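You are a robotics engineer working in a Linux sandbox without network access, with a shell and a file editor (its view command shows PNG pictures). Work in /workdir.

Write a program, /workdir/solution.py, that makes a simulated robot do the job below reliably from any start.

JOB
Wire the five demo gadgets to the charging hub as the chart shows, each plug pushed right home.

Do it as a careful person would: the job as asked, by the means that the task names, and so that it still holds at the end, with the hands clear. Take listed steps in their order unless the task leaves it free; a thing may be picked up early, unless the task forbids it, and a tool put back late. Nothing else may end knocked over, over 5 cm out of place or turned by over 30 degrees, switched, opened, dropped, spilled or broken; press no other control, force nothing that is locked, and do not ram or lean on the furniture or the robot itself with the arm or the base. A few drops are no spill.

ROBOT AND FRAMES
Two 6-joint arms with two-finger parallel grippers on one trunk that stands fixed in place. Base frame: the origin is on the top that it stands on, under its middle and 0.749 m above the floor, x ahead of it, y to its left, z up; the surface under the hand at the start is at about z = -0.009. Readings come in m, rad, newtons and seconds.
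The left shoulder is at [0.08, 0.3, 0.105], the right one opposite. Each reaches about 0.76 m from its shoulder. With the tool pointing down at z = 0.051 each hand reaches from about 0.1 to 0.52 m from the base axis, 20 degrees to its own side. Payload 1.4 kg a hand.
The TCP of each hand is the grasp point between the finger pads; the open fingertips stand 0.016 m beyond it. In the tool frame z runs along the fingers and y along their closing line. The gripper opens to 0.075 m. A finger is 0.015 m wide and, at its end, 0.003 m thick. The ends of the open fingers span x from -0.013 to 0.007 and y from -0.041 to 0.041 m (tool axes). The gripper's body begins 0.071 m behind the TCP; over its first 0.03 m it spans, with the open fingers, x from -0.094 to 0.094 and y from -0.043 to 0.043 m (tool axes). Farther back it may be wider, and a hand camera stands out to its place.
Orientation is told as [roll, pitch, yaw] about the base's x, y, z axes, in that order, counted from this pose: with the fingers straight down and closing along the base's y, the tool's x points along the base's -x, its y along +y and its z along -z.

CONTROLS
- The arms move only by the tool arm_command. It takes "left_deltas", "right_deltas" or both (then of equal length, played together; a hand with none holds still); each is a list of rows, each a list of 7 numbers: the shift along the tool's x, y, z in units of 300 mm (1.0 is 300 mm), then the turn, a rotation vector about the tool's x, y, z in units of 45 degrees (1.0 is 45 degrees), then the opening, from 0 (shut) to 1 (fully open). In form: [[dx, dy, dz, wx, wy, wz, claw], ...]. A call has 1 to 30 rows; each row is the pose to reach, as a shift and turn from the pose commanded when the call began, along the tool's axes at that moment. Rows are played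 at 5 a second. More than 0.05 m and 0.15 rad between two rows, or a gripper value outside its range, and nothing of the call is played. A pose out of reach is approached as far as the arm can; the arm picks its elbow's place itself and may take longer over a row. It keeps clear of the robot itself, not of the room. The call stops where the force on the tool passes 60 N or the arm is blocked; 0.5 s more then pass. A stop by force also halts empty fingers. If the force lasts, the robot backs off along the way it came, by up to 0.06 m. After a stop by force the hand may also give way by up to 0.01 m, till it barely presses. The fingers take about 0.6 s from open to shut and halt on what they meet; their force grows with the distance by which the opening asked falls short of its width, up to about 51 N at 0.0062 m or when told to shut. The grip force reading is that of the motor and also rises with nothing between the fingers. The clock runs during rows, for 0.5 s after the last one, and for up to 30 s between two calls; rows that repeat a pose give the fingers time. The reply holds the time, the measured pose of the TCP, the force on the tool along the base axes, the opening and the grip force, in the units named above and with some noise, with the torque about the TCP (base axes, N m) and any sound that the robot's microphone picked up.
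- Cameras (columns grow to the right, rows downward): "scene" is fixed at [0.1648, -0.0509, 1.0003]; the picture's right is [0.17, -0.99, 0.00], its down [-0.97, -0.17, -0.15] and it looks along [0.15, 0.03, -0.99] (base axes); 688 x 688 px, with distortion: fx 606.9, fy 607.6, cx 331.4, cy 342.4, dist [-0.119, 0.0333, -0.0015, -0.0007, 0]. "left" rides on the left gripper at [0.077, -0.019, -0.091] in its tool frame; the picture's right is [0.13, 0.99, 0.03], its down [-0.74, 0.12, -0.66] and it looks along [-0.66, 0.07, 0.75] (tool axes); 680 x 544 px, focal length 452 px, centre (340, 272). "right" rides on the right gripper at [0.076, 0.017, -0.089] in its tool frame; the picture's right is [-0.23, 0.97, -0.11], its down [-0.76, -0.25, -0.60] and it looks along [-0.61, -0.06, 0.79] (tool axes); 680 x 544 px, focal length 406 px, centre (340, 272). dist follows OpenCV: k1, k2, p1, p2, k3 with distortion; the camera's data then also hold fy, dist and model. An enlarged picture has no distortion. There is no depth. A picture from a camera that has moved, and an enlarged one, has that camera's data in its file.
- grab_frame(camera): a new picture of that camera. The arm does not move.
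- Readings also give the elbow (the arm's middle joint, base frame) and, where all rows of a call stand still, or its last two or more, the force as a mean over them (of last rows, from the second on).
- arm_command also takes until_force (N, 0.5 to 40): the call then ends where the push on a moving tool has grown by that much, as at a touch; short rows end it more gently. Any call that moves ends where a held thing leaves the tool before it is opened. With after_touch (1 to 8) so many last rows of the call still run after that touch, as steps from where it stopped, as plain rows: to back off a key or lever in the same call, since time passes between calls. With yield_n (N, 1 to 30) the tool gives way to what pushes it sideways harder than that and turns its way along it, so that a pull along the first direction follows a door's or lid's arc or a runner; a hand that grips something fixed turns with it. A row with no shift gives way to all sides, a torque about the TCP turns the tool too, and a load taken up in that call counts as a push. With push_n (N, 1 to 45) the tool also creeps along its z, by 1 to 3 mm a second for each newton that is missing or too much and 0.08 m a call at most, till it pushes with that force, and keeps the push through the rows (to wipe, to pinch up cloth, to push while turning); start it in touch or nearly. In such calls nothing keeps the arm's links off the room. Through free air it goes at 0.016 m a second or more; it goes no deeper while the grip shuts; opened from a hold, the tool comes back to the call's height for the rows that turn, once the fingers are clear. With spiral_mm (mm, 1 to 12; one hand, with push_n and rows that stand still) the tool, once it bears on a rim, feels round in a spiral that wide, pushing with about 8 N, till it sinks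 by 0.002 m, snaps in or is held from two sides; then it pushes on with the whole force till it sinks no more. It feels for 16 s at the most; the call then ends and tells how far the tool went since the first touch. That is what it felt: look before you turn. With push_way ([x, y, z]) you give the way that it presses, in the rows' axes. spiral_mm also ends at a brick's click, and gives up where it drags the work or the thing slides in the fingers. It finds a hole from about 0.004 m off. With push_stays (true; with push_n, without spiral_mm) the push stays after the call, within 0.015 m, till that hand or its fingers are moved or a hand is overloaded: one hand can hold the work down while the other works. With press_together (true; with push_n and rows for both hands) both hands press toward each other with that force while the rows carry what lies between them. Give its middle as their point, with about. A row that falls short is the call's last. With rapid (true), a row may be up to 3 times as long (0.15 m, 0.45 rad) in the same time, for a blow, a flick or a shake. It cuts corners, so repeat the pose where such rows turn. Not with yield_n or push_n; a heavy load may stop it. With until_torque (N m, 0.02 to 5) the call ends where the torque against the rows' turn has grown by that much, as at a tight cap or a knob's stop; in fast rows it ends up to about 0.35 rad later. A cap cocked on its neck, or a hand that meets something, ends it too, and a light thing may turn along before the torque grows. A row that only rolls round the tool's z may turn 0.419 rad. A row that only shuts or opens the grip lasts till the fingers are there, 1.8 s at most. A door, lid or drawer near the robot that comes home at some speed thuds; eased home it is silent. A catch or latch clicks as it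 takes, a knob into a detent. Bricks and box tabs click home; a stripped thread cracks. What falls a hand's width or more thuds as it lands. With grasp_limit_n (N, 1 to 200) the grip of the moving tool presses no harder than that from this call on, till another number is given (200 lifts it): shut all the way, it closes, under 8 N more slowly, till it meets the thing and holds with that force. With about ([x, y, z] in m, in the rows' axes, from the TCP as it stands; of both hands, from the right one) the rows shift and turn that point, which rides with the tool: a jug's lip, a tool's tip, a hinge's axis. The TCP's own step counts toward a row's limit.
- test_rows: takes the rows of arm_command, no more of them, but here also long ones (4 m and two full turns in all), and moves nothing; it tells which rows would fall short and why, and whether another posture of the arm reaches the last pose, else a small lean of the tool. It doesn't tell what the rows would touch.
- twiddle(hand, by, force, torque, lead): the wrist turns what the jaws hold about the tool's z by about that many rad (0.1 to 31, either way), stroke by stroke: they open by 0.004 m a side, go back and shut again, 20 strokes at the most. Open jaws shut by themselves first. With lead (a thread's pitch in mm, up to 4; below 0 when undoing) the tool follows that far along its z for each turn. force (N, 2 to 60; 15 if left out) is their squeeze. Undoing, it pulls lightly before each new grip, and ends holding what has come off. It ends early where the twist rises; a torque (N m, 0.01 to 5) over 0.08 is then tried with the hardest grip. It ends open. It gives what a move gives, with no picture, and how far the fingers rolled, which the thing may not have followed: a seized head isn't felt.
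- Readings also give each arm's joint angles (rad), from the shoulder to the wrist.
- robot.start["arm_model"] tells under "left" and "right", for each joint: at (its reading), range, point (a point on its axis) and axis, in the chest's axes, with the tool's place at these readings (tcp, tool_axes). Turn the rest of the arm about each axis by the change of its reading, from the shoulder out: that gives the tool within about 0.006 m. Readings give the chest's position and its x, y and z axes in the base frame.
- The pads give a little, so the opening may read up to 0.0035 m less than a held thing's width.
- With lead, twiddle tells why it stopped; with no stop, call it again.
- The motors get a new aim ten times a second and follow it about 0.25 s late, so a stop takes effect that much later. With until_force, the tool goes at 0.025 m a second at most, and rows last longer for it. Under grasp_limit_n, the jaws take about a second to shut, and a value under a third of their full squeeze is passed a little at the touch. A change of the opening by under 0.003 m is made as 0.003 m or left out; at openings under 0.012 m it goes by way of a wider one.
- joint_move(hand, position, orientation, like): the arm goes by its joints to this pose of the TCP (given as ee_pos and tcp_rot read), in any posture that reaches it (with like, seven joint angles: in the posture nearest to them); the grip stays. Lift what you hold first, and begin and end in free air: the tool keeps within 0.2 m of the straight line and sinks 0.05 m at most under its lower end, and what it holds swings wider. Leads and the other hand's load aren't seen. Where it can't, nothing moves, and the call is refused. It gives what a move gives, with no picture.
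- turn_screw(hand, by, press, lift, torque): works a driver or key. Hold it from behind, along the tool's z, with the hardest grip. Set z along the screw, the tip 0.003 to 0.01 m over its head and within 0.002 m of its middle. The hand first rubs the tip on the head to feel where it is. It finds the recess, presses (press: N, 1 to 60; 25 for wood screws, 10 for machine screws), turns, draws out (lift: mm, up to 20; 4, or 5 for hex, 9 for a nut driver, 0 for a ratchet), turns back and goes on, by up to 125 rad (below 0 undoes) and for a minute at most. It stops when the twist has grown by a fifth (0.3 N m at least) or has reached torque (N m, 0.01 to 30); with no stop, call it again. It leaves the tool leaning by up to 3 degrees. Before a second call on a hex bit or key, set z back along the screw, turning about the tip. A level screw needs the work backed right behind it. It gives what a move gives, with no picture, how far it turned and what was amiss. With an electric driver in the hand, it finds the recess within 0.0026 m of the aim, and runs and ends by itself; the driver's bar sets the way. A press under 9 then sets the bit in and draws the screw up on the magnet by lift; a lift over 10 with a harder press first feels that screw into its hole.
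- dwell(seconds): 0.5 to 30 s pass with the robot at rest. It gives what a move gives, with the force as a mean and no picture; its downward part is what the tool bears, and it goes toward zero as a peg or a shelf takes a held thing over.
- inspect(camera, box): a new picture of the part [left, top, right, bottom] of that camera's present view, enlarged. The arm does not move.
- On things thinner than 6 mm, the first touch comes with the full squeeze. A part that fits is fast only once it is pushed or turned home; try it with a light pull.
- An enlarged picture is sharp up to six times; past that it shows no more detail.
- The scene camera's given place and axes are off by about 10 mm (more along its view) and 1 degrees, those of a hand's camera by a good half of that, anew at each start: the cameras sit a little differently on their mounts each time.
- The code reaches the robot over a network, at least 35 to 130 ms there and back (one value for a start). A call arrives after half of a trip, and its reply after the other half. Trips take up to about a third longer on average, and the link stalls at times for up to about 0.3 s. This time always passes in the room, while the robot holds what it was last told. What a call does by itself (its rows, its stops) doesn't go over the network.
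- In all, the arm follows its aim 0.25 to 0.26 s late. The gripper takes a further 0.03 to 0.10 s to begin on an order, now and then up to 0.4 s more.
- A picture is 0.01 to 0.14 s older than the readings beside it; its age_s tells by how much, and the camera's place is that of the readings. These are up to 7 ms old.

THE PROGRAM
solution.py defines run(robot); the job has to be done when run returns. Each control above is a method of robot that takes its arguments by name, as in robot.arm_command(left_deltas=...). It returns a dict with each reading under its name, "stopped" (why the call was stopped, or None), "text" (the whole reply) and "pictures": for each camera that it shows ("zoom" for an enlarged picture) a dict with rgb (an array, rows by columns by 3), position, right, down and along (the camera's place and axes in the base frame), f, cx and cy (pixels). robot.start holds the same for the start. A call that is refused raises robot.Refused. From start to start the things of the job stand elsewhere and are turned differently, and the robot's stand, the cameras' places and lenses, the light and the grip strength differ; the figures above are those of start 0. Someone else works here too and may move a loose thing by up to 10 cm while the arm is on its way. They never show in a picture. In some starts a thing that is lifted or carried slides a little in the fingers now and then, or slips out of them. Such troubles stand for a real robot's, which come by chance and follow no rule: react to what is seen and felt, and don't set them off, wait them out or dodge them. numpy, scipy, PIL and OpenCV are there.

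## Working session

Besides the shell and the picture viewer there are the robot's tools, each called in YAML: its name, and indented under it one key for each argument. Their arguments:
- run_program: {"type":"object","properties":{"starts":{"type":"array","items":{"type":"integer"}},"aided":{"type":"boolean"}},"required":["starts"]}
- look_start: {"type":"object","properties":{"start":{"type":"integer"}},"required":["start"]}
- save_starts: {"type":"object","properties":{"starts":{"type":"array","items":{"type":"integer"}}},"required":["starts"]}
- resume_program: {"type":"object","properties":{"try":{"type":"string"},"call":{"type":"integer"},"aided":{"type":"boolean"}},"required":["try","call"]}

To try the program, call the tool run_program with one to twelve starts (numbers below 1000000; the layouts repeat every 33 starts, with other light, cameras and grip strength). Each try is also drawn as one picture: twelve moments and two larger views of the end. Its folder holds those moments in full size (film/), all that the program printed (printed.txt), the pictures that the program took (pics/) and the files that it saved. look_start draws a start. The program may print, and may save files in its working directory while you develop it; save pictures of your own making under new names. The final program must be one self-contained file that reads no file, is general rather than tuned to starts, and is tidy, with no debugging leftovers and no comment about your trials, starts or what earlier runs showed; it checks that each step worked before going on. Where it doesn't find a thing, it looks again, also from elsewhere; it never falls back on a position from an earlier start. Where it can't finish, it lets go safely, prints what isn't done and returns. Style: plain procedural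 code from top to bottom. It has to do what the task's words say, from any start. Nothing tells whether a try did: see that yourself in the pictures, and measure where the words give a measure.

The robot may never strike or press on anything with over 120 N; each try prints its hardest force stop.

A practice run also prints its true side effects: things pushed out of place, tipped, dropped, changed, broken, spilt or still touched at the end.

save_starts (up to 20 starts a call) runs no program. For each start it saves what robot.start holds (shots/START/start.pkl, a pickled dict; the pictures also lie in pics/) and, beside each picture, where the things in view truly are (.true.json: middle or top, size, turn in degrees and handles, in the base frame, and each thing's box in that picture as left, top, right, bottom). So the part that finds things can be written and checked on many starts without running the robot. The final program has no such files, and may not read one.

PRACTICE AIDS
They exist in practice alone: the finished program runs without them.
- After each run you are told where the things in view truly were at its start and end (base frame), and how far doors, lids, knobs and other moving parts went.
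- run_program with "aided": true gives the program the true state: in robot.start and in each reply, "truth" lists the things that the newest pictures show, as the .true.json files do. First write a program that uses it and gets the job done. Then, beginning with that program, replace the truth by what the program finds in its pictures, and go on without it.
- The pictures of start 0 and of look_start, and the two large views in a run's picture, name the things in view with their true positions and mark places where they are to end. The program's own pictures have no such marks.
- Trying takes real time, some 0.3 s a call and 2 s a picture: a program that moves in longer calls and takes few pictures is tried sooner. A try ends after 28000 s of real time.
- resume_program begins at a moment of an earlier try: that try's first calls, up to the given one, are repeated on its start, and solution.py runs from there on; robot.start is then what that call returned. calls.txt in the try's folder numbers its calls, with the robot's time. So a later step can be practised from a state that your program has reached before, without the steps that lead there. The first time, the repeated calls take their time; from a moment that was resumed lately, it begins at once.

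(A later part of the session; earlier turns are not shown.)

```bash
cd /workdir && cat src/e_rig.py src/f_hand.py src/g_chart.py
```

```text
# ---------------------------------------------------------------- hub and gadgets, seen from a hand

def gripper_mask(picture, margin):
    """Where the hand's own fingers and body fill its camera's picture."""
    mask = np.zeros(picture["rgb"].shape[:2], np.uint8)
    parts = [[(x, y, z) for x in (-95, 7) for y in (-50, 50) for z in (-66, -120)]]
    for side in (-1, 1):
        sections = [[(x, side * (picture["gap"] / MM / 2 + y), z) for x in (front, 6.5) for y in (0, thick)]
                    for z, front, thick in ((16, -7, 3), (-10, -32, 8), (-54, -94, 26), (-68, -94, 26))]
        parts += [a + b for a, b in zip(sections, sections[1:])]
    for part in parts:
        pixels = project(picture, picture["p"] + MM * np.array(part) @ picture["R"].T)
        cv2.fillConvexPoly(mask, cv2.convexHull(np.clip(pixels, -2e4, 2e4).astype(np.int32)), 1)
    return cv2.dilate(mask, np.ones((3, 3)), iterations=int(margin * picture["f"] / 0.13))


def lean_of_hand(picture, rig):
    """Turn vector from the hand's attitude as read to its true one, from the rig's level and upright edges."""
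    ends = cv2.createLineSegmentDetector().detect(cv2.cvtColor(picture["rgb"], cv2.COLOR_RGB2GRAY))[0]
    ends = np.zeros((0, 2, 2)) if ends is None else ends.reshape(-1, 2, 2)
    length = np.linalg.norm(ends[:, 0] - ends[:, 1], axis=1)
    column, row = np.clip(ends.mean(1).astype(int), 0, np.array(picture["rgb"].shape[1::-1]) - 1).T
    use = (length > 14) & (gripper_mask(picture, 0.003)[row, column] == 0)
    ends, length = ends[use], length[use]
    a, b = rays(picture, ends[:, 0]), rays(picture, ends[:, 1])
    normal, middle = unit(np.cross(a, b)), unit(a + b)
    eye, way = (picture["position"] - rig["origin"]) @ rig["axes"], middle @ rig["axes"]
    hit = eye + way * (0.06 - eye[0]) / np.maximum(way[:, :1], 0.01)
    allowed = np.column_stack([(hit[:, 2] < 0.045) & (np.abs(hit[:, 1]) < 0.27)] * 2 + [hit[:, 2] > 0.0])
    spread = np.hypot(0.15 * DEG, 1.6 / length ** 1.5)[:, None]
    foreshortening = np.sqrt(np.maximum(1 - way ** 2, 0.1))

    def misfit(w, slack):
        angles = np.abs(normal @ turn(w).T @ rig["axes"]) / foreshortening
        errors = np.where(allowed, angles / np.hypot(spread, slack), 99).min(1)
        return np.r_[np.sqrt(length / 30) * errors / np.sqrt(1 + errors ** 2 / 3), w / (3 * DEG)]

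    w = np.zeros(3)
    for slack in np.array([3, 1.5, 0.7, 0.3, 0]) * DEG:
        w = optimize.least_squares(misfit, w, args=(slack,), x_scale=DEG).x
    rig["dbg"] = ends, misfit(w, 0)[:-3] / np.sqrt(length / 30)  # DEV
    return w


def socket_edge(kind):
    """Points round a socket's opening in eight stretches, and the outward direction at each, as (left, up)."""
    half = SOCKET_SIZE[kind] / 2
    if kind == "round":
        angles = (np.arange(40).reshape(8, 5) - 2) * 9 * DEG
        normals = np.dstack([np.cos(angles), np.sin(angles)])
        return half * normals, normals
    points = [[(x, side) for x in third] for side in (1, -1) for third in np.linspace(-0.85, 0.85, 15).reshape(3, 5)]
    points += [[(side, y) for y in np.linspace(-0.6, 0.6, 5)] for side in (1, -1)]
    return half * np.array(points), np.trunc(points)


def socket_scores(image, step, kind, scales, unseen=False):
    """How well a socket's light rim fits at each pixel of a squared-up face, and at which scale."""
    light = np.log(cv2.GaussianBlur(image.mean(2), (0, 0), 1) + 10)
    slope = np.dstack(np.gradient(light)[::-1])
    steepness = np.linalg.norm(slope, axis=2) + 1e-6
    points, normals = socket_edge(kind)
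    rises = [np.tanh(steepness / 0.04) * np.maximum(slope @ n.astype(np.float32) / steepness, 0) ** 3 for n in normals[:, 2]]
    rises = np.where(unseen, np.float32(0.5), rises)
    scores = []
    for scale in scales:
        shifts = -np.round(points * scale / step).astype(int)
        stretches = np.sort([np.mean([np.roll(rise, shift, (1, 0)) for shift in stretch], 0)
                             for rise, stretch in zip(rises, shifts)], axis=0)
        scores.append(0.6 * stretches.mean(0) + 0.4 * stretches[:2].mean(0))
    return np.max(scores, 0), scales[np.argmax(scores, 0)]


def find_socket(picture, rig, kind, scale, expected, reach, hidden=None):
    """Place of a socket near the expected one, and how well it fits.

    Its distance is taken from its size or, where a mask tells what the fingers hide of it, left as expected.
    """
    across, step = rig["axes"][:, 1], 0.15 * MM
    span = np.arange(-reach - 0.009, reach + 0.009, step)
    face = grid(expected, UP, span, across, span)
    image, pixels, whole = picture["rgb"].astype(np.float32), project(picture, face), hidden is None
    hidden = np.zeros(image.shape[:2], np.uint8) if whole else hidden
    sizes = scale * (np.arange(0.85, 1.17, 0.03) if whole else np.ones(1))
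    scores, scales = socket_scores(sample(image, pixels), step, kind, sizes, sample(hidden, pixels) > 0)
    scores[np.linalg.norm(face - expected, axis=2) > reach] = 0
    best = np.unravel_index(scores.argmax(), scores.shape)
    centre, seen_scale = face[best], scales[best]
    points, normals = socket_edge(kind)
    offsets = np.arange(-0.5, 0.51, 0.02) * MM
    grey = cv2.GaussianBlur(image.mean(2), (0, 0), 0.7)
    design = np.column_stack([normals[:, 2], (points * normals).sum(2)[:, 2] / points.max() * whole])
    for _ in range(2):
        flat = (points * seen_scale).reshape(40, 1, 2) + normals.reshape(40, 1, 2) * offsets[:, None]
        pixels = project(picture, centre + flat @ [across, UP])
        profiles = sample(grey, pixels).reshape(8, 5, -1).mean(1)
        found = offsets[ndimage.gaussian_filter1d(profiles, 3, order=1).argmax(1)]
        weights = (sample(hidden, pixels).reshape(8, -1).mean(1) < 0.3) / 0.05
        x = optimize.least_squares(lambda x: np.r_[(design @ x - found / MM) * weights, x], np.zeros(3), loss="soft_l1").x * MM
        centre, seen_scale = centre + x[:2] @ [across, UP], seen_scale + x[2] / points.max()
    picture["dbg"] = centre + (points * seen_scale)[weights > 0].reshape(-1, 2) @ [across, UP], found - design @ x, seen_scale  # DEV
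    return picture["position"] + (centre - picture["position"]) * scale / seen_scale, scores[best]


def on_face(rig, eye, seen, point):
    """Where the line of sight meets the face through the point."""
    inward = rig["axes"][:, 0]
    return eye + (seen - eye) * ((point - eye) @ inward) / ((seen - eye) @ inward)


def find_ports(picture, rig):
    """Place of the hub's middle port, from the row of five, and how well the row fits."""
    step = 0.25 * MM
    face = grid(rig["origin"] + UP * PORT_HEIGHT, UP, np.arange(-0.05, 0.05, step), rig["axes"][:, 1], np.arange(-0.18, 0.18, step))
    image = sample(picture["rgb"].astype(np.float32), project(picture, face))
    unseen = ndimage.minimum_filter(image.max(2), (20, 50)) == 0
    best = (None, 0)
    for nearness in np.arange(0.8, 1.25, 0.04):
        scores, _ = socket_scores(image, step, "large", np.array([nearness * rig["pitch"] / PORT_PITCH]))
        scores = cv2.GaussianBlur(cv2.dilate(scores, np.ones((5, 5))), (0, 0), 1)
        scores[unseen] = 0.45
        for pitch in range(int((nearness - 0.02) * rig["pitch"] / step), int((nearness + 0.02) * rig["pitch"] / step) + 1):
            row = np.mean([np.roll(scores, k * pitch, 1) for k in range(-2, 3)], 0)
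            if row.max() > best[1]:
                seen = face[np.unravel_index(row.argmax(), row.shape)]
                best = picture["position"] + (seen - picture["position"]) * rig["pitch"] / (pitch * step), row.max()
    return best


def body_points(size):
    """Corners of a plug's body: a bevelled box with rounded long edges, about its middle."""
    length, width, height, radius = size[:4]
    angles = np.concatenate([np.linspace(k * 90, k * 90 + 90, 5) for k in range(4)]) * DEG
    corners = np.repeat([[1, 1], [-1, 1], [-1, -1], [1, -1]], 5, axis=0) * (np.array([width, height]) / 2 - radius)
    ways = np.column_stack([np.cos(angles), np.sin(angles)])
    rings = ((0, 0.4 * radius), (0.4 * radius, 0), (length - 0.15 * radius, 0), (length, 0.15 * radius))
    return np.vstack([np.column_stack([np.full(20, x - length / 2), corners + (radius - cut) * ways]) for x, cut in rings])


def outline(picture, body, p, R):
    """Evenly spaced points of the body's outline (plug frame) and the outward direction at each (picture)."""
    pixels = project(picture, p + body @ R.T)
    order = cv2.convexHull(pixels.astype(np.float32), returnPoints=False)[:, 0]
    order = np.r_[order, order[0]]
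    edges = np.diff(pixels[order], axis=0)
    run = np.r_[0, np.cumsum(np.linalg.norm(edges, axis=1))]
    where = np.interp((np.arange(100) + 0.5) / 100 * run[-1], run, np.arange(len(run)))
    k, share = where.astype(int), (where % 1)[:, None]
    return body[order[k]] * (1 - share) + body[order[k + 1]] * share, unit(edges[k][:, ::-1] * [1, -1])


def colour_edges(image, mask, pixels, normals, reach):
    """How far along each normal the colour ends, and whether it clearly does."""
    steps = np.arange(-reach - 4, reach + 5)
    cover = sample(mask, pixels[:, None] + normals[:, None] * steps[:, None])
    k = np.cumsum(cover - 0.5, axis=1)[:, 4:-5].argmax(1) + 4
    near = np.take_along_axis(cover, k[:, None] + np.arange(-3, 5), axis=1)
    clear = (near[:, :3].mean(1) > 0.55) & (near[:, -3:].mean(1) < 0.45)
    shift = steps[k] + 0.5
    colours = sample(image, pixels[:, None] + normals[:, None] * (shift[:, None] + np.arange(-5, 4))[..., None])
    inner, outer = colours[:, :2].mean(1, keepdims=True), colours[:, -2:].mean(1, keepdims=True)
    shares = ((colours - outer) * (inner - outer)).sum(2) / (((inner - outer) ** 2).sum(2) + 1)
    shift += np.clip(shares, 0, 1).sum(1) - 5.5
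    found = pixels + normals * shift[:, None]
    return shift, clear & ((found > 5) & (found < np.array(mask.shape[::-1]) - 6)).all(1)


def fit_outline(picture, mask, reaches, size, start, prior, spread, hidden=None):
    """Pose of a plug from its outline, and the share of the outline that agrees.

    The prior pose holds within the spread: three lengths and three angles along the prior's own axes.
    Where the hidden mask is set, only the plug's rear end can be seen.
    """
    image, body = picture["rgb"].astype(np.float32), body_points(size)
    per_mm = picture["f"] * MM / ((start[0] - picture["position"]) @ picture["along"])
    x = np.r_[prior[1].T @ (start[0] - prior[0]), turn_vector(prior[1].T @ start[1])] / spread

    def pose(x):
        return prior[0] + prior[1] @ (x * spread)[:3], prior[1] @ turn((x * spread)[3:])

    def gaps(x):
        p, R = pose(x)
        return ((project(picture, p + points @ R.T) - targets) * normals).sum(1) / per_mm

    def misfit(x, slack):
        errors = gaps(x)[clear] / slack
        return np.r_[errors / np.sqrt(1 + errors ** 2 / 2), x]

    for reach in reaches:
        p, R = pose(x)
        points, normals = outline(picture, body, p, R)
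        pixels = project(picture, p + points @ R.T)
        shift, clear = colour_edges(image, mask, pixels, normals, int(reach * per_mm) + 1)
        if hidden is not None:
            clear &= (sample(hidden, pixels[None])[0] == 0) | (points[:, 0] < 1.5 * MM - size[0] / 2)
        targets = pixels + normals * shift[:, None]
        x = x + optimize.least_squares(lambda change: misfit(x + change, 0.3 * reach), np.zeros(6), max_nfev=15).x
    picture["dbg"] = pixels, targets, clear, gaps(x)  # DEV
    return (*pose(x), np.mean(clear & (np.abs(gaps(x)) < 0.25)))


def fit_plug(picture, hue, *details):
    """The best of the fits from far and from near, with and without the plug's glow on the things beside it."""
    mask, faintest = (colour_masks(picture["rgb"], [hue], palest)[0] for palest in (0.13, 0.07))
    chroma = np.ptp(cv2.GaussianBlur(picture["rgb"], (0, 0), 1), axis=2).astype(np.float32)
    chroma /= np.percentile(np.r_[chroma[mask > 0.9], 1], 75) + 1
    gloss = np.ones((int(0.02 * picture["f"]) * 2 + 1, 1))
    body = np.minimum(cv2.morphologyEx(mask * np.clip(8 * chroma - 1.5, 0, 1), cv2.MORPH_CLOSE, gloss), faintest)
    fits = [fit_outline(picture, each, FIT_REACHES[first:], *details) for each in (body, mask) for first in (0, 3)]
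    k = np.argmax([fit[2] for fit in fits]); fit_outline(picture, (body, mask)[k // 2], FIT_REACHES[3 * (k % 2):], *details)  # DEV
    return max(fits, key=lambda fit: fit[2])


def thickest_spot(picture, mask, crossing, expected, radius):
    """Where a plug-sized patch of the colour lies near the expected place, at that place's distance."""
    distance = np.linalg.norm(expected - picture["position"])
    per_m = picture["f"] / distance
    joined = cv2.morphologyEx(mask, cv2.MORPH_CLOSE, np.ones((int(0.0035 * per_m) * 2 + 1,) * 2))
    solid = (mask > 0.5) | ((joined > 0.5) & (cv2.dilate(crossing, np.ones((7, 7))) > 0.5))
    depth = cv2.distanceTransform(np.pad(solid, 1).astype(np.uint8), cv2.DIST_L2, 5)[1:-1, 1:-1]
    count, _, stats, middles = cv2.connectedComponentsWithStats((depth > 0.004 * per_m).astype(np.uint8))
    apart = np.linalg.norm(middles[1:] - project(picture, expected), axis=1) / per_m
    apart[stats[1:, cv2.CC_STAT_AREA] > (0.025 * per_m) ** 2] = np.inf
    if count < 2 or apart.min() > radius:
        return None
    return picture["position"] + distance * rays(picture, middles[1 + apart.argmin()])


def fingertip_offset(pictures, gap):
    """Shift of the camera (tool axes) that puts the fingertips where they really are.

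    The pictures show the same open fingers against different parts of the table.
    """
    step = 0.15 * MM
    plane = grid(FINGERTIP, UP, np.arange(-0.035, 0.045, step), np.eye(3)[1], np.arange(-0.06, 0.06, step))
    dark = np.ones(plane.shape[:2], np.uint8)
    for picture in pictures:
        value = cv2.GaussianBlur(picture["rgb"].max(2), (0, 0), 1)
        limit = np.percentile(value, [4, 65]) @ [0.55, 0.45]
        dark &= sample((value < limit).astype(np.uint8), project(picture, picture["p"] + plane @ picture["R"].T))
    _, labels, stats, _ = cv2.connectedComponentsWithStats(cv2.morphologyEx(dark, cv2.MORPH_OPEN, np.ones((7, 7))))
    tips = []
    for label in 1 + np.argsort(-stats[1:, cv2.CC_STAT_AREA])[:2]:
        rows, columns = np.nonzero(labels == label)
        end = columns[rows > rows.max() - 10]
        if np.ptp(end) * step < 0.005:
            tips.append(plane[rows.max(), 0] + [0, step * end.mean(), 0])
    if len(tips) < 2 or abs(tips[0][2] - tips[1][2]) > 0.004:
        return None
    scale = (gap + FINGERTIP_THICKNESS) / np.linalg.norm(tips[0] - tips[1])
    eye = (pictures[0]["position"] - pictures[0]["p"]) @ pictures[0]["R"]
    offset = FINGERTIP - (eye + scale * (np.mean(tips, 0) - eye))
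    print("tips", mm(tips), round(scale, 4), mm(offset))  # DEV
    return offset if np.linalg.norm(offset) < 0.03 else None


# ---------------------------------------------------------------- chart and labels

def word_shape(ink):
    """The lettering in a picture of ink strengths, stretched to a fixed size; None if there is none."""
    ink = cv2.normalize(cv2.GaussianBlur(ink, (0, 0), 0.8), None, 0, 255, cv2.NORM_MINMAX).astype(np.uint8)
    labels = cv2.connectedComponents(cv2.threshold(ink, 0, 1, cv2.THRESH_OTSU)[1])[1]
    rim = np.r_[0, labels[0], labels[-1], labels[:, 0], labels[:, -1]]
    rows, columns = np.nonzero(~np.isin(labels, rim) & (np.bincount(labels.ravel())[labels] > 30))
    if len(rows) < 100:
        return None
    word = ink[rows.min():rows.max() + 1, columns.min():columns.max() + 1].astype(np.float32)
    word = cv2.GaussianBlur(cv2.resize(word, (160, 20), interpolation=cv2.INTER_AREA), (0, 0), 1.5)
    return unit((word - word.mean()).ravel())


def read_chart(picture, rig):
    """The hue of each row's lead and the gadget's name beside it, from the top down; None if it isn't all seen."""
    hue, saturation = hue_and_saturation(cv2.GaussianBlur(picture["rgb"], (0, 0), 1))
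    count, labels, stats, _ = cv2.connectedComponentsWithStats((saturation > 0.3).astype(np.uint8))
    eye, bars = (picture["position"] - rig["origin"]) @ rig["axes"], []
    for label in 1 + np.flatnonzero(stats[1:, cv2.CC_STAT_AREA] > 300):
        pixels = np.argwhere(labels == label)[:, ::-1]
        middle = pixels.mean(0)
        _, spread, (way, _) = np.linalg.svd(pixels - middle, full_matrices=False)
        ends = middle + np.outer(np.percentile((pixels - middle) @ way, [0.3, 99.7]), way)
        sight = rays(picture, ends) @ rig["axes"]
        hits = eye + sight * (CHART[0] - eye[0]) / np.maximum(sight[:, :1], 0.01)
        if spread[0] > 12 * spread[1] and np.ptp(hits[:, 1]) > 0.12:
            shade = np.angle(np.exp(1j * DEG * hue[labels == label]).mean()) / DEG
            bars.append((-hits[:, 2].mean(), shade, ends[np.argsort(-hits[:, 1])]))
    if len(bars) < 5:
        return None
    _, hues, ends = zip(*sorted(bars, key=lambda bar: bar[0])[:5])
    drawn = np.array([[x, 80.0 * row] for row in range(5) for x in (0.0, 400.0)])
    warp = cv2.findHomography(drawn, np.vstack(ends))[0]
    if warp is None or np.abs(cv2.perspectiveTransform(drawn[None], warp) - np.vstack(ends)).max() > 5:
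        return None
    names = []
    for row in range(5):
        place = np.dstack(np.meshgrid(np.arange(408.0, 790), np.arange(-42.0, 32) + 80 * row))
        paper = sample(picture["rgb"].mean(2, dtype=np.float32), cv2.perspectiveTransform(place, warp))
        ink = 1 - (paper + 1) / (cv2.morphologyEx(paper, cv2.MORPH_CLOSE, np.ones((21, 21))) + 1)
        names.append(word_shape(ink) if paper[:, :330].min() > 0 else None)
        picture.setdefault("dbg", []).append(paper)  # DEV
    return None if any(name is None for name in names) else (hues, np.array(names))


def read_label(picture, rig, socket):
    """The name on the coloured label under a gadget's socket."""
    step = 0.25 * MM
    face = grid(socket + rig["axes"] @ LABEL, -UP, np.arange(-0.012, 0.012, step),
                -rig["axes"][:, 1], np.arange(-0.05, 0.05, step))
    _, saturation = hue_and_saturation(picture["rgb"])
    pixels = project(picture, face)
    count, labels, stats, _ = cv2.connectedComponentsWithStats((sample(saturation, pixels) > 0.35).astype(np.uint8))
    if count < 2 or stats[1:, cv2.CC_STAT_WIDTH].max() * step < 0.06:
        return None
    corners = cv2.convexHull(cv2.findNonZero((labels == 1 + stats[1:, cv2.CC_STAT_WIDTH].argmax()).astype(np.uint8)))
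    inside = cv2.erode(cv2.fillConvexPoly(np.zeros(labels.shape, np.uint8), corners, 1), np.ones((7, 7))) > 0
    paleness = sample(picture["rgb"].min(2).astype(np.float32), pixels)
    picture["dbg"] = paleness * inside  # DEV
    return word_shape(np.where(inside, paleness, np.percentile(paleness[inside], 30))) if inside.any() else None
```

```bash
cd /workdir && cat src/h_motion.py src/i_survey.py
```

```text
# ---------------------------------------------------------------- moving about

def obstacles(world, arm):
    """Boxes to keep the hand out of, each a pose with its lowest and highest corner."""
    base = UP * world["table"], np.diag([1.0, arm["side"], 1.0])
    boxes = [(base, *box) for box in STAND_BOXES]
    if "rig" in world:
        rig = world["rig"]
        frame, half = (rig["origin"], rig["axes"]), 2.6 * rig["pitch"]
        boxes += [(frame, *box) for box in RIG_BOXES + [([0, -half, -1], [0.06, half, HUB_HEIGHT])]]
        for job in world["jobs"]:
            if job["done"]:
                boxes.append((frame, job["socket"] - [0.04, 0.008, 1], job["socket"] + [0, 0.008, 0.005]))
    return boxes


def clearance(world, arm, poses, gap):
    """For each pose, the least distance between the hand and the obstacles."""
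    p, R = map(np.array, zip(*poses))
    eye = arm["camera"]["position"] + arm["camera shift"] - 0.012 * arm["camera"]["along"]
    finger = FINGER_BALLS + [0, gap / 2, 0, 0]
    balls = np.vstack([finger, finger * [1, -1, 1, 1], HAND_BALLS, np.r_[eye, 0.018], np.r_[arm["wrist"], 0.04]])
    centres = p[:, None] + balls[:, :3] @ R.transpose(0, 2, 1)
    outward = unit((centres[:, -1:] - arm["base"]) * [1, 1, 0])
    motor, forearm = centres[:, -1:] + 0.065 * outward + 0.02 * UP, centres[:, -1:] - 0.08 * outward + 0.08 * UP
    centres, radii = np.hstack([centres, motor, forearm]), np.r_[balls[:, 3], 0.045, 0.04]
    least = np.full(len(p), np.inf)
    for (origin, axes), low, high in obstacles(world, arm):
        local = (centres - origin) @ axes
        beyond = np.maximum(low - local, local - high)
        distance = np.linalg.norm(np.maximum(beyond, 0), axis=2) + np.minimum(beyond.max(2), 0)
        least = np.minimum(least, (distance - radii).min(1))
    return least


def raised(pose, height=CARRY_HEIGHT):
    return np.maximum(pose[0], [-np.inf, -np.inf, height]), pose[1]


def travel(world, arm, goal, opening=None, height=CARRY_HEIGHT):
    """Rise, cross to above the goal by a way that keeps the hand clear, and come down."""
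    start, end = raised(arm["aim"], height), raised(goal, height)
    middle = np.array([0.24, 0.1 * arm["side"], 0.0])
    inward = [(p + np.clip(middle - p, -0.06, 0.06) * [1, 1, 0], R) for p, R in (start, end)]
    routes = []
    for stops in ([], inward[:1], inward[1:], inward, [(p + 0.04 * UP, R) for p, R in inward]):
        points = [start] + stops + [end]
        poses = [pose for a, b in zip(points, points[1:]) for pose in swing(arm, a, b, 0.035)]
        if min(joint_margin(arm, *pose) for pose in poses) > 0 or not stops:
            tight = np.maximum(0.03 - clearance(world, arm, poses, arm["gap"]), 0)
            routes.append((tight.max() + 0.002 * len(stops), poses))
    if min(r[0] for r in routes) > 0.025: print("TIGHT ROUTE", mm([r[0] for r in routes]))  # DEV
    across = min(routes, key=lambda route: route[0])[1]
    return play(arm, line(arm["aim"], start, 0.025) + across + line(end, goal, 0.02), opening)


def park(world, arm):
    """Take the hand out to its own side, clear of the table and of the view from above."""
    goal = np.array([0.17, 0.5 * arm["side"], 0.15]), attitude(0.5 * arm["side"], 0.2)
    for _ in range(3):
        if np.linalg.norm(arm["p"] - goal[0]) > 0.03:
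            travel(world, arm, goal)
            if np.linalg.norm(arm["p"] - goal[0]) > 0.015: print("PARK OFF", mm(arm["p"] - goal[0]))  # DEV
            if np.linalg.norm(arm["p"] - goal[0]) > 0.03:
                arm["aim"] = arm["p"], arm["R"]


def place_of(arm, point):
    return arm["p"] + arm["R"] @ point


def close_in(arm, pose, opening):
    """Come to just over a grasp, allowing for how far the hand hangs under its aim."""
    move(arm, pose[0] + UP * (0.02 + max(arm["aim"][0][2] - arm["p"][2], 0)), pose[1], 0.012, opening)


def lower(arm, pose, beyond):
    """Let the fingertips down to this pose and so much beyond, or until something stops them."""
    goal = pose[0] + pose[1] @ FINGER_HEEL - beyond * UP
    p = arm["aim"][0] + (arm["aim"][1] - pose[1]) @ FINGER_HEEL
    log = []  # DEV
    for count in range(16):
        error = goal - place_of(arm, FINGER_HEEL)
        over_it = count > 1 or np.linalg.norm(error[:2]) < max(0.002, -error[2] - 0.014)
        p = p + error * [0.8, 0.8, 0] + UP * over_it * np.clip(0.6 * error[2], -0.006, -0.003)
        move(arm, p, pose[1], 0.005)
        height = (place_of(arm, FINGER_HEEL) - goal)[2]
        log.append(mm(place_of(arm, FINGER_HEEL) - goal))  # DEV
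        stalled = over_it and count > 0 and height > -error[2] - 0.0007
        if height < 0 or arm["p"][2] - p[2] > (0.007 if stalled else 0.019):
            break
    print("  lower", log[0], [x[2] for x in log], log[-1], mm(arm["p"][2] - p[2]))  # DEV


def wound_up(arm, pose, point, force):
    """The aim that winds up the joints' springs so that a point of the tool, held at this pose, pushes with this force."""
    q = joint_angles(arm, *pose)
    if q is None:
        return pose
    places = np.array([chain(tool_pose(arm, q + change), (point, np.eye(3)))[0] for change in 1e-5 * np.eye(8, 7)])
    levers = (places[:7] - places[7]) / 1e-5
    low, high = arm["range"].T
    return tool_pose(arm, np.clip(q + levers @ force / JOINT_STIFFNESS, low + 0.02, high - 0.02))


def through(poses):
    return [pose for start, end in zip(poses, poses[1:]) for pose in line(start, end, 0.025)]


def poke(arm, pose, tip, way):
    """Back off, run in to the pose and lean on what is there. Returns how far the tip ends from its place."""
    p, R = pose[0] + arm["lag"], pose[1]
    run_in = [(p - way * back * MM, R) for back in (16, 16, 10, 5, 2, 0)]
    play(arm, through([arm["aim"]] + run_in + [wound_up(arm, (p, R), tip, force * way) for force in (1, 2)]))
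    error = place_of(arm, tip) - pose[0] - R @ tip
    arm["lag"] = arm["lag"] - 0.55 * np.clip(error - way * (error @ way), -0.004, 0.004)
    return error
# ---------------------------------------------------------------- taking stock

def calibrate_hand(world, arm):
    """Find where the fingertips really are in the hand camera's view."""
    pictures = []
    for x, y in ((0.19, 0.14), (0.19, 0.08), (0.22, 0.18), (0.16, 0.12)):
        travel(world, arm, (np.array([x, y * arm["side"], 0.11]), attitude(-90 * DEG * arm["side"], 5 * DEG)), 0.04)
        pictures.append(look(arm, place_of(arm, FINGER_HEEL), 1.8))
        dump("fingers", pictures[-1])  # DEV
        shift = fingertip_offset(pictures[-2:], arm["gap"]) if len(pictures) > 1 else None
        if shift is not None:
            arm["camera shift"] = shift
            return True
    return False


def take_lean(arm, rig):
    """Correct the hand's attitude by the rig's edges, and return the picture of them."""
    arm["lean"] = np.eye(3)
    picture = look(arm)
    arm["leans"].append(picture["R"].T @ lean_of_hand(picture, rig))
    arm["lean"] = turn(np.median(arm["leans"], 0))
    rotation = picture["R"] @ arm["lean"] @ picture["R"].T
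    print("  lean", dg(picture["R"] @ arm["leans"][-1]), dg(turn_vector(rotation)))  # DEV
    return moved(picture, (picture["p"] - rotation @ picture["p"], rotation))


def face_rig(world, arm, place, tilt):
    """Go to about this place in the rig's frame, looking into the sockets."""
    rig = world["rig"]
    for aside in np.arange(0, 0.2, 0.01) * arm["side"]:
        pose = chain((rig["origin"], rig["axes"]), (np.add(place, [0, aside, 0]), attitude(-aside / 0.25, tilt)))
        if joint_margin(arm, *pose) > 0.15:
            break
    travel(world, arm, pose, 0.04)


def inspect_gadget(arm, rig, expected):
    """Place and kind of the socket near the expected place, and the name under it; None if there is none."""
    picture = look(arm, expected - 0.012 * UP, 2.8)
    found = {kind: find_socket(picture, rig, kind, 1, expected, 0.016) for kind in ("small", "round")}
    kind = max(found, key=lambda kind: found[kind][1])
    socket = on_face(rig, picture["position"], found[kind][0], expected)
    name = read_label(picture, rig, socket)
    print("  gadget", kind, [round(float(found[k][1]), 2) for k in found], mm((found[kind][0] - expected) @ rig["axes"][:, 0]), mm((socket - expected) @ rig["axes"])[1:], name is not None)  # DEV
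    dump("gadget", (picture, rig, expected))  # DEV
    if found[kind][1] < 0.65 or name is None:
        return None
    scale = np.linalg.norm(socket - picture["position"]) / np.linalg.norm(found[kind][0] - picture["position"])
    return {"socket": socket, "kind": kind, "scale": scale, "name": name}


def survey(world, arm, attempt):
    """Find the hub as this arm reckons places, and the three gadgets on its side."""
    rig, side = world["rig"], int(arm["side"])
    face_rig(world, arm, [-0.085 + 0.01 * attempt, (0.04 + 0.02 * attempt) * side, 0.105], 33 * DEG)
    port, score = find_ports(take_lean(arm, rig), rig)
    print("ports", arm["name"], mm((port - UP * PORT_HEIGHT - rig["origin"]) @ rig["axes"]), round(score, 2))  # DEV
    if score < 0.5:
        return False
    face_rig(world, arm, [-0.07, (GADGET_SOCKET[1] - 0.015 * attempt) * side, 0.125], 48 * DEG)
    take_lean(arm, rig)
    for miscount in (0, 1, -1):
        origin = port + rig["axes"] @ [0, miscount * rig["pitch"], -PORT_HEIGHT]
        for k in (side, 2 * side, 0):
            gadget = inspect_gadget(arm, rig, origin + rig["axes"] @ (GADGET_SOCKET * [1, k, 1]))
            if gadget is None:
                break
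            world["gadgets"][k] = dict(gadget, socket=(gadget["socket"] - origin) @ rig["axes"])
        else:
            arm["origin"] = origin
            return True
    return False


def find_chart(world):
    """Read the chart from above or, where that view cuts it off, with a hand's camera."""
    rig, view = world["rig"], world["view"]
    middle = rig["origin"] + rig["axes"] @ CHART
    for zoom in (1.4, 1.05):
        chart = read_chart(enlarge(world["robot"], "scene", view, project(view, middle), zoom), rig)
        if world.get("nochart"): print("scene chart", chart is not None); chart = None  # DEV
        if chart:
            return chart
    for aside, tilt in ((0, 60), (-0.06, 55), (0.03, 65)):
        for arm in world["arms"]:
            p = np.array([0.25, 0.16 * arm["side"], 0.3])
            heading = np.arctan2(middle[1] + aside - p[1], middle[0] - p[0])
            travel(world, arm, (p, attitude(heading, tilt * DEG)), FULL_OPENING)
            chart = read_chart(look(arm), rig)
            print("chart by hand", arm["name"], chart is not None)  # DEV
            park(world, arm)
            if chart:
                return chart
    return None


def list_jobs(world, names):
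    """One job for each plug: its lead, the kind of plug and its socket in the rig's frame."""
    gadgets = list(world["gadgets"].values())
    likeness = names @ np.array([gadget["name"] for gadget in gadgets]).T
    rows, chosen = optimize.linear_sum_assignment(-likeness)
    print("names", np.round(world["hues"]), [list(world["gadgets"])[k] for k in chosen], np.round(likeness[rows, chosen], 2), round(np.sort(likeness.ravel())[-6], 2))  # DEV
    if np.sort(likeness[rows, chosen])[1] < 0.5:
        return []
    jobs = []
    for row, k in zip(rows, chosen):
        port = np.array([0, (2 - row) * world["rig"]["pitch"], PORT_HEIGHT])
        for end, kind, socket in (("hub", "large", port), ("gadget", gadgets[k]["kind"], gadgets[k]["socket"])):
            jobs.append({"name": f"the {end} end of lead {row + 1}", "lead": row, "kind": kind,
                         "socket": socket, "plug": None, "done": False, "turns": 0, "misses": []})
    return jobs


def take_stock(world):
    """Find the hub, the gadgets and what the chart asks for. Returns what could not be found, if anything."""
    for arm in world["arms"]:
        move(arm, np.array([0.25, arm["p"][1], 0.17]), attitude(0, 15 * DEG))
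        park(world, arm)
    for pixel_size in (0.7 * MM, 0.5 * MM):
        tiles = take_tiles(world["robot"], "scene", world["view"], TABLE_MAP[60:480:10, 150:-150:10], pixel_size)
        rig = find_hub(tiles)
        if rig:
            break
    else:
        return "the hub"
    world["rig"] = rig
    print("rig", mm(rig["origin"]), dg(rig["heading"]), mm(rig["pitch"], 2))  # DEV
    note_scale(world, "large", rig["pitch"] / PORT_PITCH, 0.008)
    for arm in world["arms"]:
        if not calibrate_hand(world, arm):
            return f"the {arm['name']} hand's fingertips"
        if not any(survey(world, arm, attempt) for attempt in range(4)):
            return "the sockets"
        park(world, arm)
    for gadget in world["gadgets"].values():
        note_scale(world, gadget["kind"], gadget["scale"], 0.025)
    chart = find_chart(world)
    if chart is None:
        return "the chart"
    print("chart hues", np.round(chart[0]))  # DEV
    world["hues"] = lead_hues(tiles, rig, chart[0])
    world["shift"] = np.mean([arm["origin"] for arm in world["arms"]], 0) - rig["origin"]
    rig["origin"] = rig["origin"] + world["shift"]
    world["table"] = rig["origin"][2]
    world["jobs"] = list_jobs(world, chart[1])
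    return None if world["jobs"] else "the chart's gadgets"
```

```bash
cd /workdir && cat src/j_plan.py src/l_run.py
```

```text
# ---------------------------------------------------------------- keeping track of the plugs

def plug_size(world, kind):
    return PLUG_SIZE[kind] * world["scale"][kind]


def note_scale(world, kind, scale, spread):
    """Weigh a new measure of a kind of plug's scale against what is known of it."""
    world["scale weight"][kind] += spread ** -2
    world["scale"][kind] += (scale - world["scale"][kind]) * spread ** -2 / world["scale weight"][kind]


def socket_place(world, job):
    return world["rig"]["origin"] + world["rig"]["axes"] @ job["socket"]


def other_end(world, job):
    return next(other for other in world["jobs"] if other["lead"] == job["lead"] and other is not job)


def note_failure(job, way):
    job["misses"].append((job["plug"]["centre"], way))


def failures(job, centre, way=None):
    """How often the job's plug, lying here, has failed in this way or in any."""
    return sum(way in (tried, None) and np.linalg.norm(place - centre) < 0.025 for place, tried in job["misses"])


def lying(world, centre, heading):
    return np.r_[centre[:2], world["table"] + 0.004], turn(UP * heading)


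def heading_of(way):
    return np.arctan2(way[1], way[0])


def doubt(world, job, plug):
    """How ill this plug, or None for a hidden one, suits the job."""
    if plug is None:
        return 2.6
    if job["done"]:
        return np.linalg.norm((plug["centre"] - socket_place(world, job))[:2]) / 0.012 - 1
    misfit = abs(plug["width"] - plug_size(world, job["kind"])[1]) / 0.005
    strayed = np.linalg.norm(plug["centre"] - job["plug"]["centre"]) / 0.15 if job["plug"] else 0
    return min(misfit, 0.7) + min(strayed, 0.4) + 2.5 * (1.75 - plug["score"]) + 0.9 * failures(job, plug["centre"], "not there")


def note_plugs(world, layers, eye):
    """Add the plugs in these table maps to those seen of each lead, and give each job its own.

    A plug that can't be seen is taken to lie where its cord goes out of sight.
    """
    for lead, (plugs, own) in enumerate(zip(world["plugs"], layers)):
        plugs += find_plugs(own, np.clip(layers.sum(0) - own, 0, 1), eye)[:4]
        ends = [job for job in world["jobs"] if job["lead"] == lead]
        pairs = [(a, b) for a in plugs + [None] for b in plugs + [None]
                 if not a or not b or np.linalg.norm(a["centre"] - b["centre"]) > 0.014]
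        pair = min(pairs, key=lambda pair: doubt(world, ends[0], pair[0]) + doubt(world, ends[1], pair[1]))
        for job, plug, other in zip(ends, pair, pair[::-1]):
            if not plug and other and len(other["cord"]) > 15:
                cord = other["cord"][::-1]
                plug = {"centre": cord[0], "heading": heading_of(cord[0] - cord[3]), "width": 0, "cord": cord[4:], "score": 0}
            job["plug"] = plug


def seated_share(world, job, tiles):
    """How much of a plug's body shows, from above, at the job's socket."""
    area = patch(socket_place(world, job), world["rig"]["heading"], np.arange(-80, 41), np.arange(-60, 61))
    mask = colour_masks(mosaic(tiles, area), [world["hues"][job["lead"]]])[0]
    return cv2.blur(mask, (8, 22))[60:74, 52:69].max()


def look_from_above(world):
    """Find the leads and their plugs as they lie now, and check those that are plugged in."""
    for arm in world["arms"]:
        park(world, arm)
    rig, shift = world["rig"], world["shift"] * [1, 1, 0]
    area = TABLE_MAP[::10, 30:-30:10]
    area = area[(area - rig["origin"]) @ rig["axes"][:, 0] < 0.1]
    tiles = take_tiles(world["robot"], "scene", world["view"], area - shift, 0.8 * MM)
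    tiles = [moved(tile, (shift, np.eye(3))) for tile in tiles]
    popped = any("pop" in arm["heard"] for arm in world["arms"])
    for job in world["jobs"]:
        if job["done"] and seated_share(world, job, tiles) < 0.8: print("SEAT", job["name"], seated_share(world, job, tiles), popped)  # DEV
        job["done"] = job["done"] and seated_share(world, job, tiles) > (0.6 if popped else 0.3)
    for arm in world["arms"]:
        arm["heard"] = ""
    world["layers"], world["plugs"] = lead_layers(tiles, rig, world["hues"]), [[] for _ in world["hues"]]
    note_plugs(world, world["layers"], tiles[0]["position"])
    dump("table", dict({k: v for k, v in world.items() if k not in ("robot", "arms", "view", "layers")}, tiles=tiles, truth=dict(world["robot"].truth)))  # DEV


def look_with_hands(world):
    """Search the table with the hands' cameras, for plugs that can't be seen from above."""
    for arm in world["arms"]:
        for x, y, heading in ((0.3, 0.33, 0), (0.3, 0.1, 50), (0.14, 0.08, 80), (0.25, -0.02, 70)):
            pose = np.array([x, y * arm["side"], 0.15]), attitude(-heading * DEG * arm["side"], 5 * DEG)
            if joint_margin(arm, *pose) > 0.05 and clearance(world, arm, [pose], FULL_OPENING)[0] > 0.02:
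                travel(world, arm, pose, FULL_OPENING)
                picture = look(arm)
                note_plugs(world, lead_layers([picture], world["rig"], world["hues"]), picture["position"])
        park(world, arm)


# ---------------------------------------------------------------- choosing the next step

def clutter(world, job, pose, behind, ahead, aside):
    """Share of the table round a place that other leads cover; the distances are in mm."""
    area = patch(pose[0], heading_of(pose[1][:, 0]), np.arange(-behind, ahead + 1, 2), np.arange(-aside, aside + 1, 2))
    return sum(read_map(layer, area).mean() for lead, layer in enumerate(world["layers"]) if lead != job["lead"])


def lies_under(world, job, lead):
    """Whether that lead lies across the job's cord."""
    cord = job["plug"]["cord"]
    points = np.linspace(cord[:-1], cord[1:], 5, endpoint=False).reshape(-1, 3)
    across = np.tile(np.cross(UP, np.diff(cord, axis=0)), (5, 1)) * 0.3
    own = np.max([read_map(world["layers"][job["lead"]], points + side * across) for side in (-1, 0, 1)], 0)
    return np.sum((own < 0.5) & (read_map(world["layers"][lead], points) > 0.5)) > 1


def awkwardness(world, job):
    """Low for a plug that can be taken now without linking two leads, burying one or hanging a cord over a free port."""
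    rig, plug, other = world["rig"], job["plug"], other_end(world, job)
    if plug is None:
        return 20 + job["turns"]
    cost = 8 * clutter(world, job, lying(world, plug["centre"], plug["heading"]), 24, 16, 10)
    cost += -1.5 if job["turns"] in (1, 2) else 0.4 * job["turns"]
    low, high = sorted([job["socket"][1], other["socket"][1]])
    for port in world["jobs"]:
        gadget = other_end(world, port)
        if port["kind"] == "large" and port["lead"] != job["lead"]:
            if not gadget["done"] and lies_under(world, job, port["lead"]):
                span = port["socket"][1], gadget["socket"][1]
                cost += 0.7 + max(min(span) - high, low - max(span), 0) / 0.04
            cost += 1.2 * (job["kind"] != "large" and not port["done"] and low - 0.05 < port["socket"][1] < high + 0.01)
    u, v, _ = ((plug["cord"] - rig["origin"]) @ rig["axes"]).T
    cost += np.interp(np.min(np.maximum(np.abs(v) - 0.12, 0) - u), [-0.01, 0.01, 0.2], [-1.5, 0, 2])
    loose = [(end["plug"]["centre"] - rig["origin"]) @ rig["axes"] for end in (job, other) if end["plug"] and not end["done"]]
    return cost - 1.5 * any(u > -0.1 and abs(v) < 0.13 for u, v, _ in loose)


def grip_pose(kind, tilt, reverse=False):
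    """The hand's pose on a plug, in the plug's frame."""
    R = attitude(np.pi * reverse, tilt)
    return np.array([HEEL_BEHIND[kind] * (2 * reverse - 1), 0, -PLUG_SIZE[kind][2] / 2]) - R @ FINGER_HEEL, R


def hover_pose(pose):
    """From here the hand's camera sees what the hand is about to take."""
    return pose[0] + 0.045 * UP, pose[1] @ turn([0, 10 * DEG, 0])


def strain(world, arm, pose):
    """How near a grasp comes to the joints' limits and to obstacles; infinite if it can't be made."""
    poses = [pose, hover_pose(pose), raised(pose), raised(hover_pose(pose))]
    margin = min(joint_margin(arm, *each) for each in poses)
    if margin < 0.1:
        return np.inf
    room = np.min(clearance(world, arm, poses, 0.022) - [0.002, 0.008, 0.015, 0.015])
    return np.inf if room < 0 else 3 * max(0.35 - margin, 0) + 80 * max(0.012 - room, 0)


def plugging_grips(world, job):
    """The arms and grips that can bring the job's plug to its socket, each with a cost."""
    rig, grips = world["rig"], []
    for arm in world["arms"]:
        for rank, tilt in enumerate(PLUGGING_TILTS[job["kind"]]):
            grip = grip_pose(job["kind"], tilt * DEG)
            poses = [chain((socket_place(world, job) + rig["axes"] @ offset, rig["axes"]), grip)
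                     for offset in ([0.02, 0, 0.02], [-0.06, -0.03 * arm["side"], 0.02])]
            margin = min(joint_margin(arm, *pose) for pose in poses + [raised(poses[1])])
            grips.append((margin, 0.3 * (rank > 0) + 3 * max(0.45 - margin, 0), arm, grip))
    least = min(0.2, max(grip[0] for grip in grips))
    return [grip[1:] for grip in grips if grip[0] >= least]


def cord_reaches(world, job, point, used):
    """Whether the cord, less this much of it, reaches from its other end to the point."""
    other = other_end(world, job)
    anchor = socket_place(world, other) - 0.05 * world["rig"]["axes"][:, 0]
    return not other["done"] or np.linalg.norm(point - anchor) < CORD_REACH - used


def laying_places(world, job):
    """Poses in which the plug could be laid down for a better grip, each with a cost, the cheapest first."""
    rig, plug, places = world["rig"], job["plug"], []
    for centre in patch(rig["origin"], rig["heading"], np.arange(-70, -230, -25), np.arange(-250, 251, 25)).reshape(-1, 3):
        cost = 5 * np.linalg.norm(centre - plug["centre"]) + 0.4 * failures(job, centre)
        for heading in rig["heading"] + np.arange(-120, 121, 20) * DEG:
            pose = lying(world, centre, heading)
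            if centre[0] > 0.13 and cord_reaches(world, job, pose[0] - 0.035 * pose[1][:, 0], 0.035):
                crowded = 15 * clutter(world, job, pose, 30, 26, 20) + 3 * clutter(world, job, pose, 130, -30, 16)
                places.append((cost + crowded + 0.4 * abs(wrap(heading - plug["heading"])), pose))
    places.sort(key=lambda place: place[0])
    grips = plugging_grips(world, job)
    limit = 0.8 + min(cost for cost, _, _ in grips)

    def handy(p, R):
        return any(all(cost + strain(world, arm, chain((p, R @ turn(UP * off)), grip)) < limit for off in (-0.35, 0.35))
                   for cost, arm, grip in grips)

    chosen = list(itertools.islice((place for place in places if handy(*place[1])), 120))
    return chosen + [(2 + cost, pose) for cost, pose in places[::3] if np.linalg.norm(pose[0] - plug["centre"]) > 0.06]


def tugging_places(world, job, spot, length):
    """Poses to which the cord, held so far from the plug, could be drawn to free it; with costs, the cheapest first."""
    rig, centre, places = world["rig"], job["plug"]["centre"], []
    for angle in np.arange(-75, 76, 25) * DEG:
        heading = heading_of(centre - spot[0]) + angle
        for distance in (0.04, 0.07):
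            landing, end = (lying(world, centre - far * turn(UP * heading)[:, 0], heading) for far in (distance, distance + length))
            u, v, _ = (landing[0] - rig["origin"]) @ rig["axes"]
            astray = max(u + 0.07, 0) + max(0.15 - landing[0][0], 0) + max(abs(v) - 0.2, 0)
            if end[0][0] > 0.08 and cord_reaches(world, job, end[0], length - 0.03):
                cost = 0.3 * abs(angle) + 12 * astray + 8 * clutter(world, job, landing, 24, 16, 12)
                places.append((cost, (end[0], spot[1])))
    return sorted(places, key=lambda place: place[0])


def laying_pose(world, arm, places, grip):
    """The first of the places that the hand reaches with this grip: its cost and the hand's pose."""
    poses = ((cost, chain(place, grip)) for cost, place in places)
    return next((choice for choice in poses if strain(world, arm, choice[1]) < 0.7), (np.inf, None))


def ways_to_take(world, job):
    """Each way to take the job's plug: its cost, the action, the arm, the grip, where it grips and how far down the cord."""
    plug, cord = job["plug"], job["plug"]["cord"]
    pose = lying(world, plug["centre"], plug["heading"])
    crowded = 25 * clutter(world, job, pose, 24, 16, 9) if plug["score"] else np.inf
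    rolled = failures(job, plug["centre"], "rolled") or plug["width"] < 0.8 * plug_size(world, job["kind"])[1]
    for cost, arm, grip in plugging_grips(world, job):
        yield cost + crowded + 2.5 * rolled, "plug in", arm, grip, pose, 0
    for arm, tilt, reverse in itertools.product(world["arms"], (0, 20, 38), (False, True)):
        grip = grip_pose(job["kind"], tilt * DEG, reverse)
        yield 1 + crowded + 0.2 * reverse + 0.005 * tilt + 2 * rolled * (tilt > 20), "shift", arm, grip, pose, 0
        for k in range(3, min(len(cord) - 2, 31), 3):
            spot = lying(world, cord[k], heading_of(cord[k - 2] - cord[k + 2]))
            if read_map(world["layers"][job["lead"]], cord[k - 1:k + 2]).mean() > 0.4:
                cost = 1.8 + 0.03 * k + 0.01 * tilt + 15 * clutter(world, job, spot, 10, 10, 9)
                yield cost, "tug", arm, grip, spot, 0.02 + 0.005 * k


def plan_step(world, job):
    """The best way to take the plug: straight to its socket, or to a better place by its body or its cord."""
    ways = []
    for cost, action, arm, grip, spot, length in ways_to_take(world, job):
        cost += strain(world, arm, chain(spot, grip)) + 0.8 * failures(job, job["plug"]["centre"], action + arm["name"])
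        ways.append({"cost": cost, "action": action, "arm": arm, "grip": grip, "spot": spot, "length": length})
    best, places = {"cost": np.inf}, None
    for way in sorted(ways, key=lambda way: way["cost"]):
        if way["cost"] >= best["cost"]:
            break
        if way["action"] == "shift":
            way["places"] = places = places or laying_places(world, job)
        elif way["action"] == "tug":
            way["places"] = tugging_places(world, job, way["spot"], way["length"])
        if "places" in way:
            extra, way["lay"] = laying_pose(world, way["arm"], way["places"], way["grip"])
            way["cost"] += 0.6 * extra
        best = min(best, way, key=lambda way: way["cost"])
    return best if best["cost"] < np.inf else None
# ---------------------------------------------------------------- the job

def wire_up(world):
    """Plug in each lead's hub end and then its gadget end, looking at the table anew before each step."""
    while True:
        look_from_above(world)
        pending = [job for job in world["jobs"] if not job["done"] and job["turns"] < MOST_TURNS]
        loose = [job["lead"] for job in pending if job["kind"] == "large"]
        pending = [job for job in pending if job["kind"] == "large" or job["lead"] not in loose]
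        if not pending:
            return
        job = min(pending, key=lambda job: awkwardness(world, job))
        if not job["plug"] or (not job["plug"]["score"] and job["turns"] % 3 == 2):
            print("LOOK WITH HANDS")  # DEV
            look_with_hands(world)
        step = job["plug"] and plan_step(world, job)
        report(world, job, step, pending)  # DEV
        job["turns"] += 1
        if step:
            carry_out(world, job, step)
        print("RESULT", job["name"], job["done"])  # DEV


def run(robot):
    world = {"robot": robot, "arms": [make_arm(robot, name) for name in ("left", "right")],
             "view": robot.start["pictures"]["scene"], "table": 0.0, "scale": dict.fromkeys(PLUG_SIZE, 1.0),
             "scale weight": {kind: spread ** -2 for kind, spread in SCALE_SPREAD.items()}, "gadgets": {}, "jobs": []}
    missing = take_stock(world)
    if missing:
        print(f"Nothing is wired: could not find {missing}.")
    else:
        wire_up(world)
    for arm in world["arms"]:
        park(world, arm)
    for job in world["jobs"]:
        if not job["done"]:
            print(f"Not plugged in: {job['name']}.")
```

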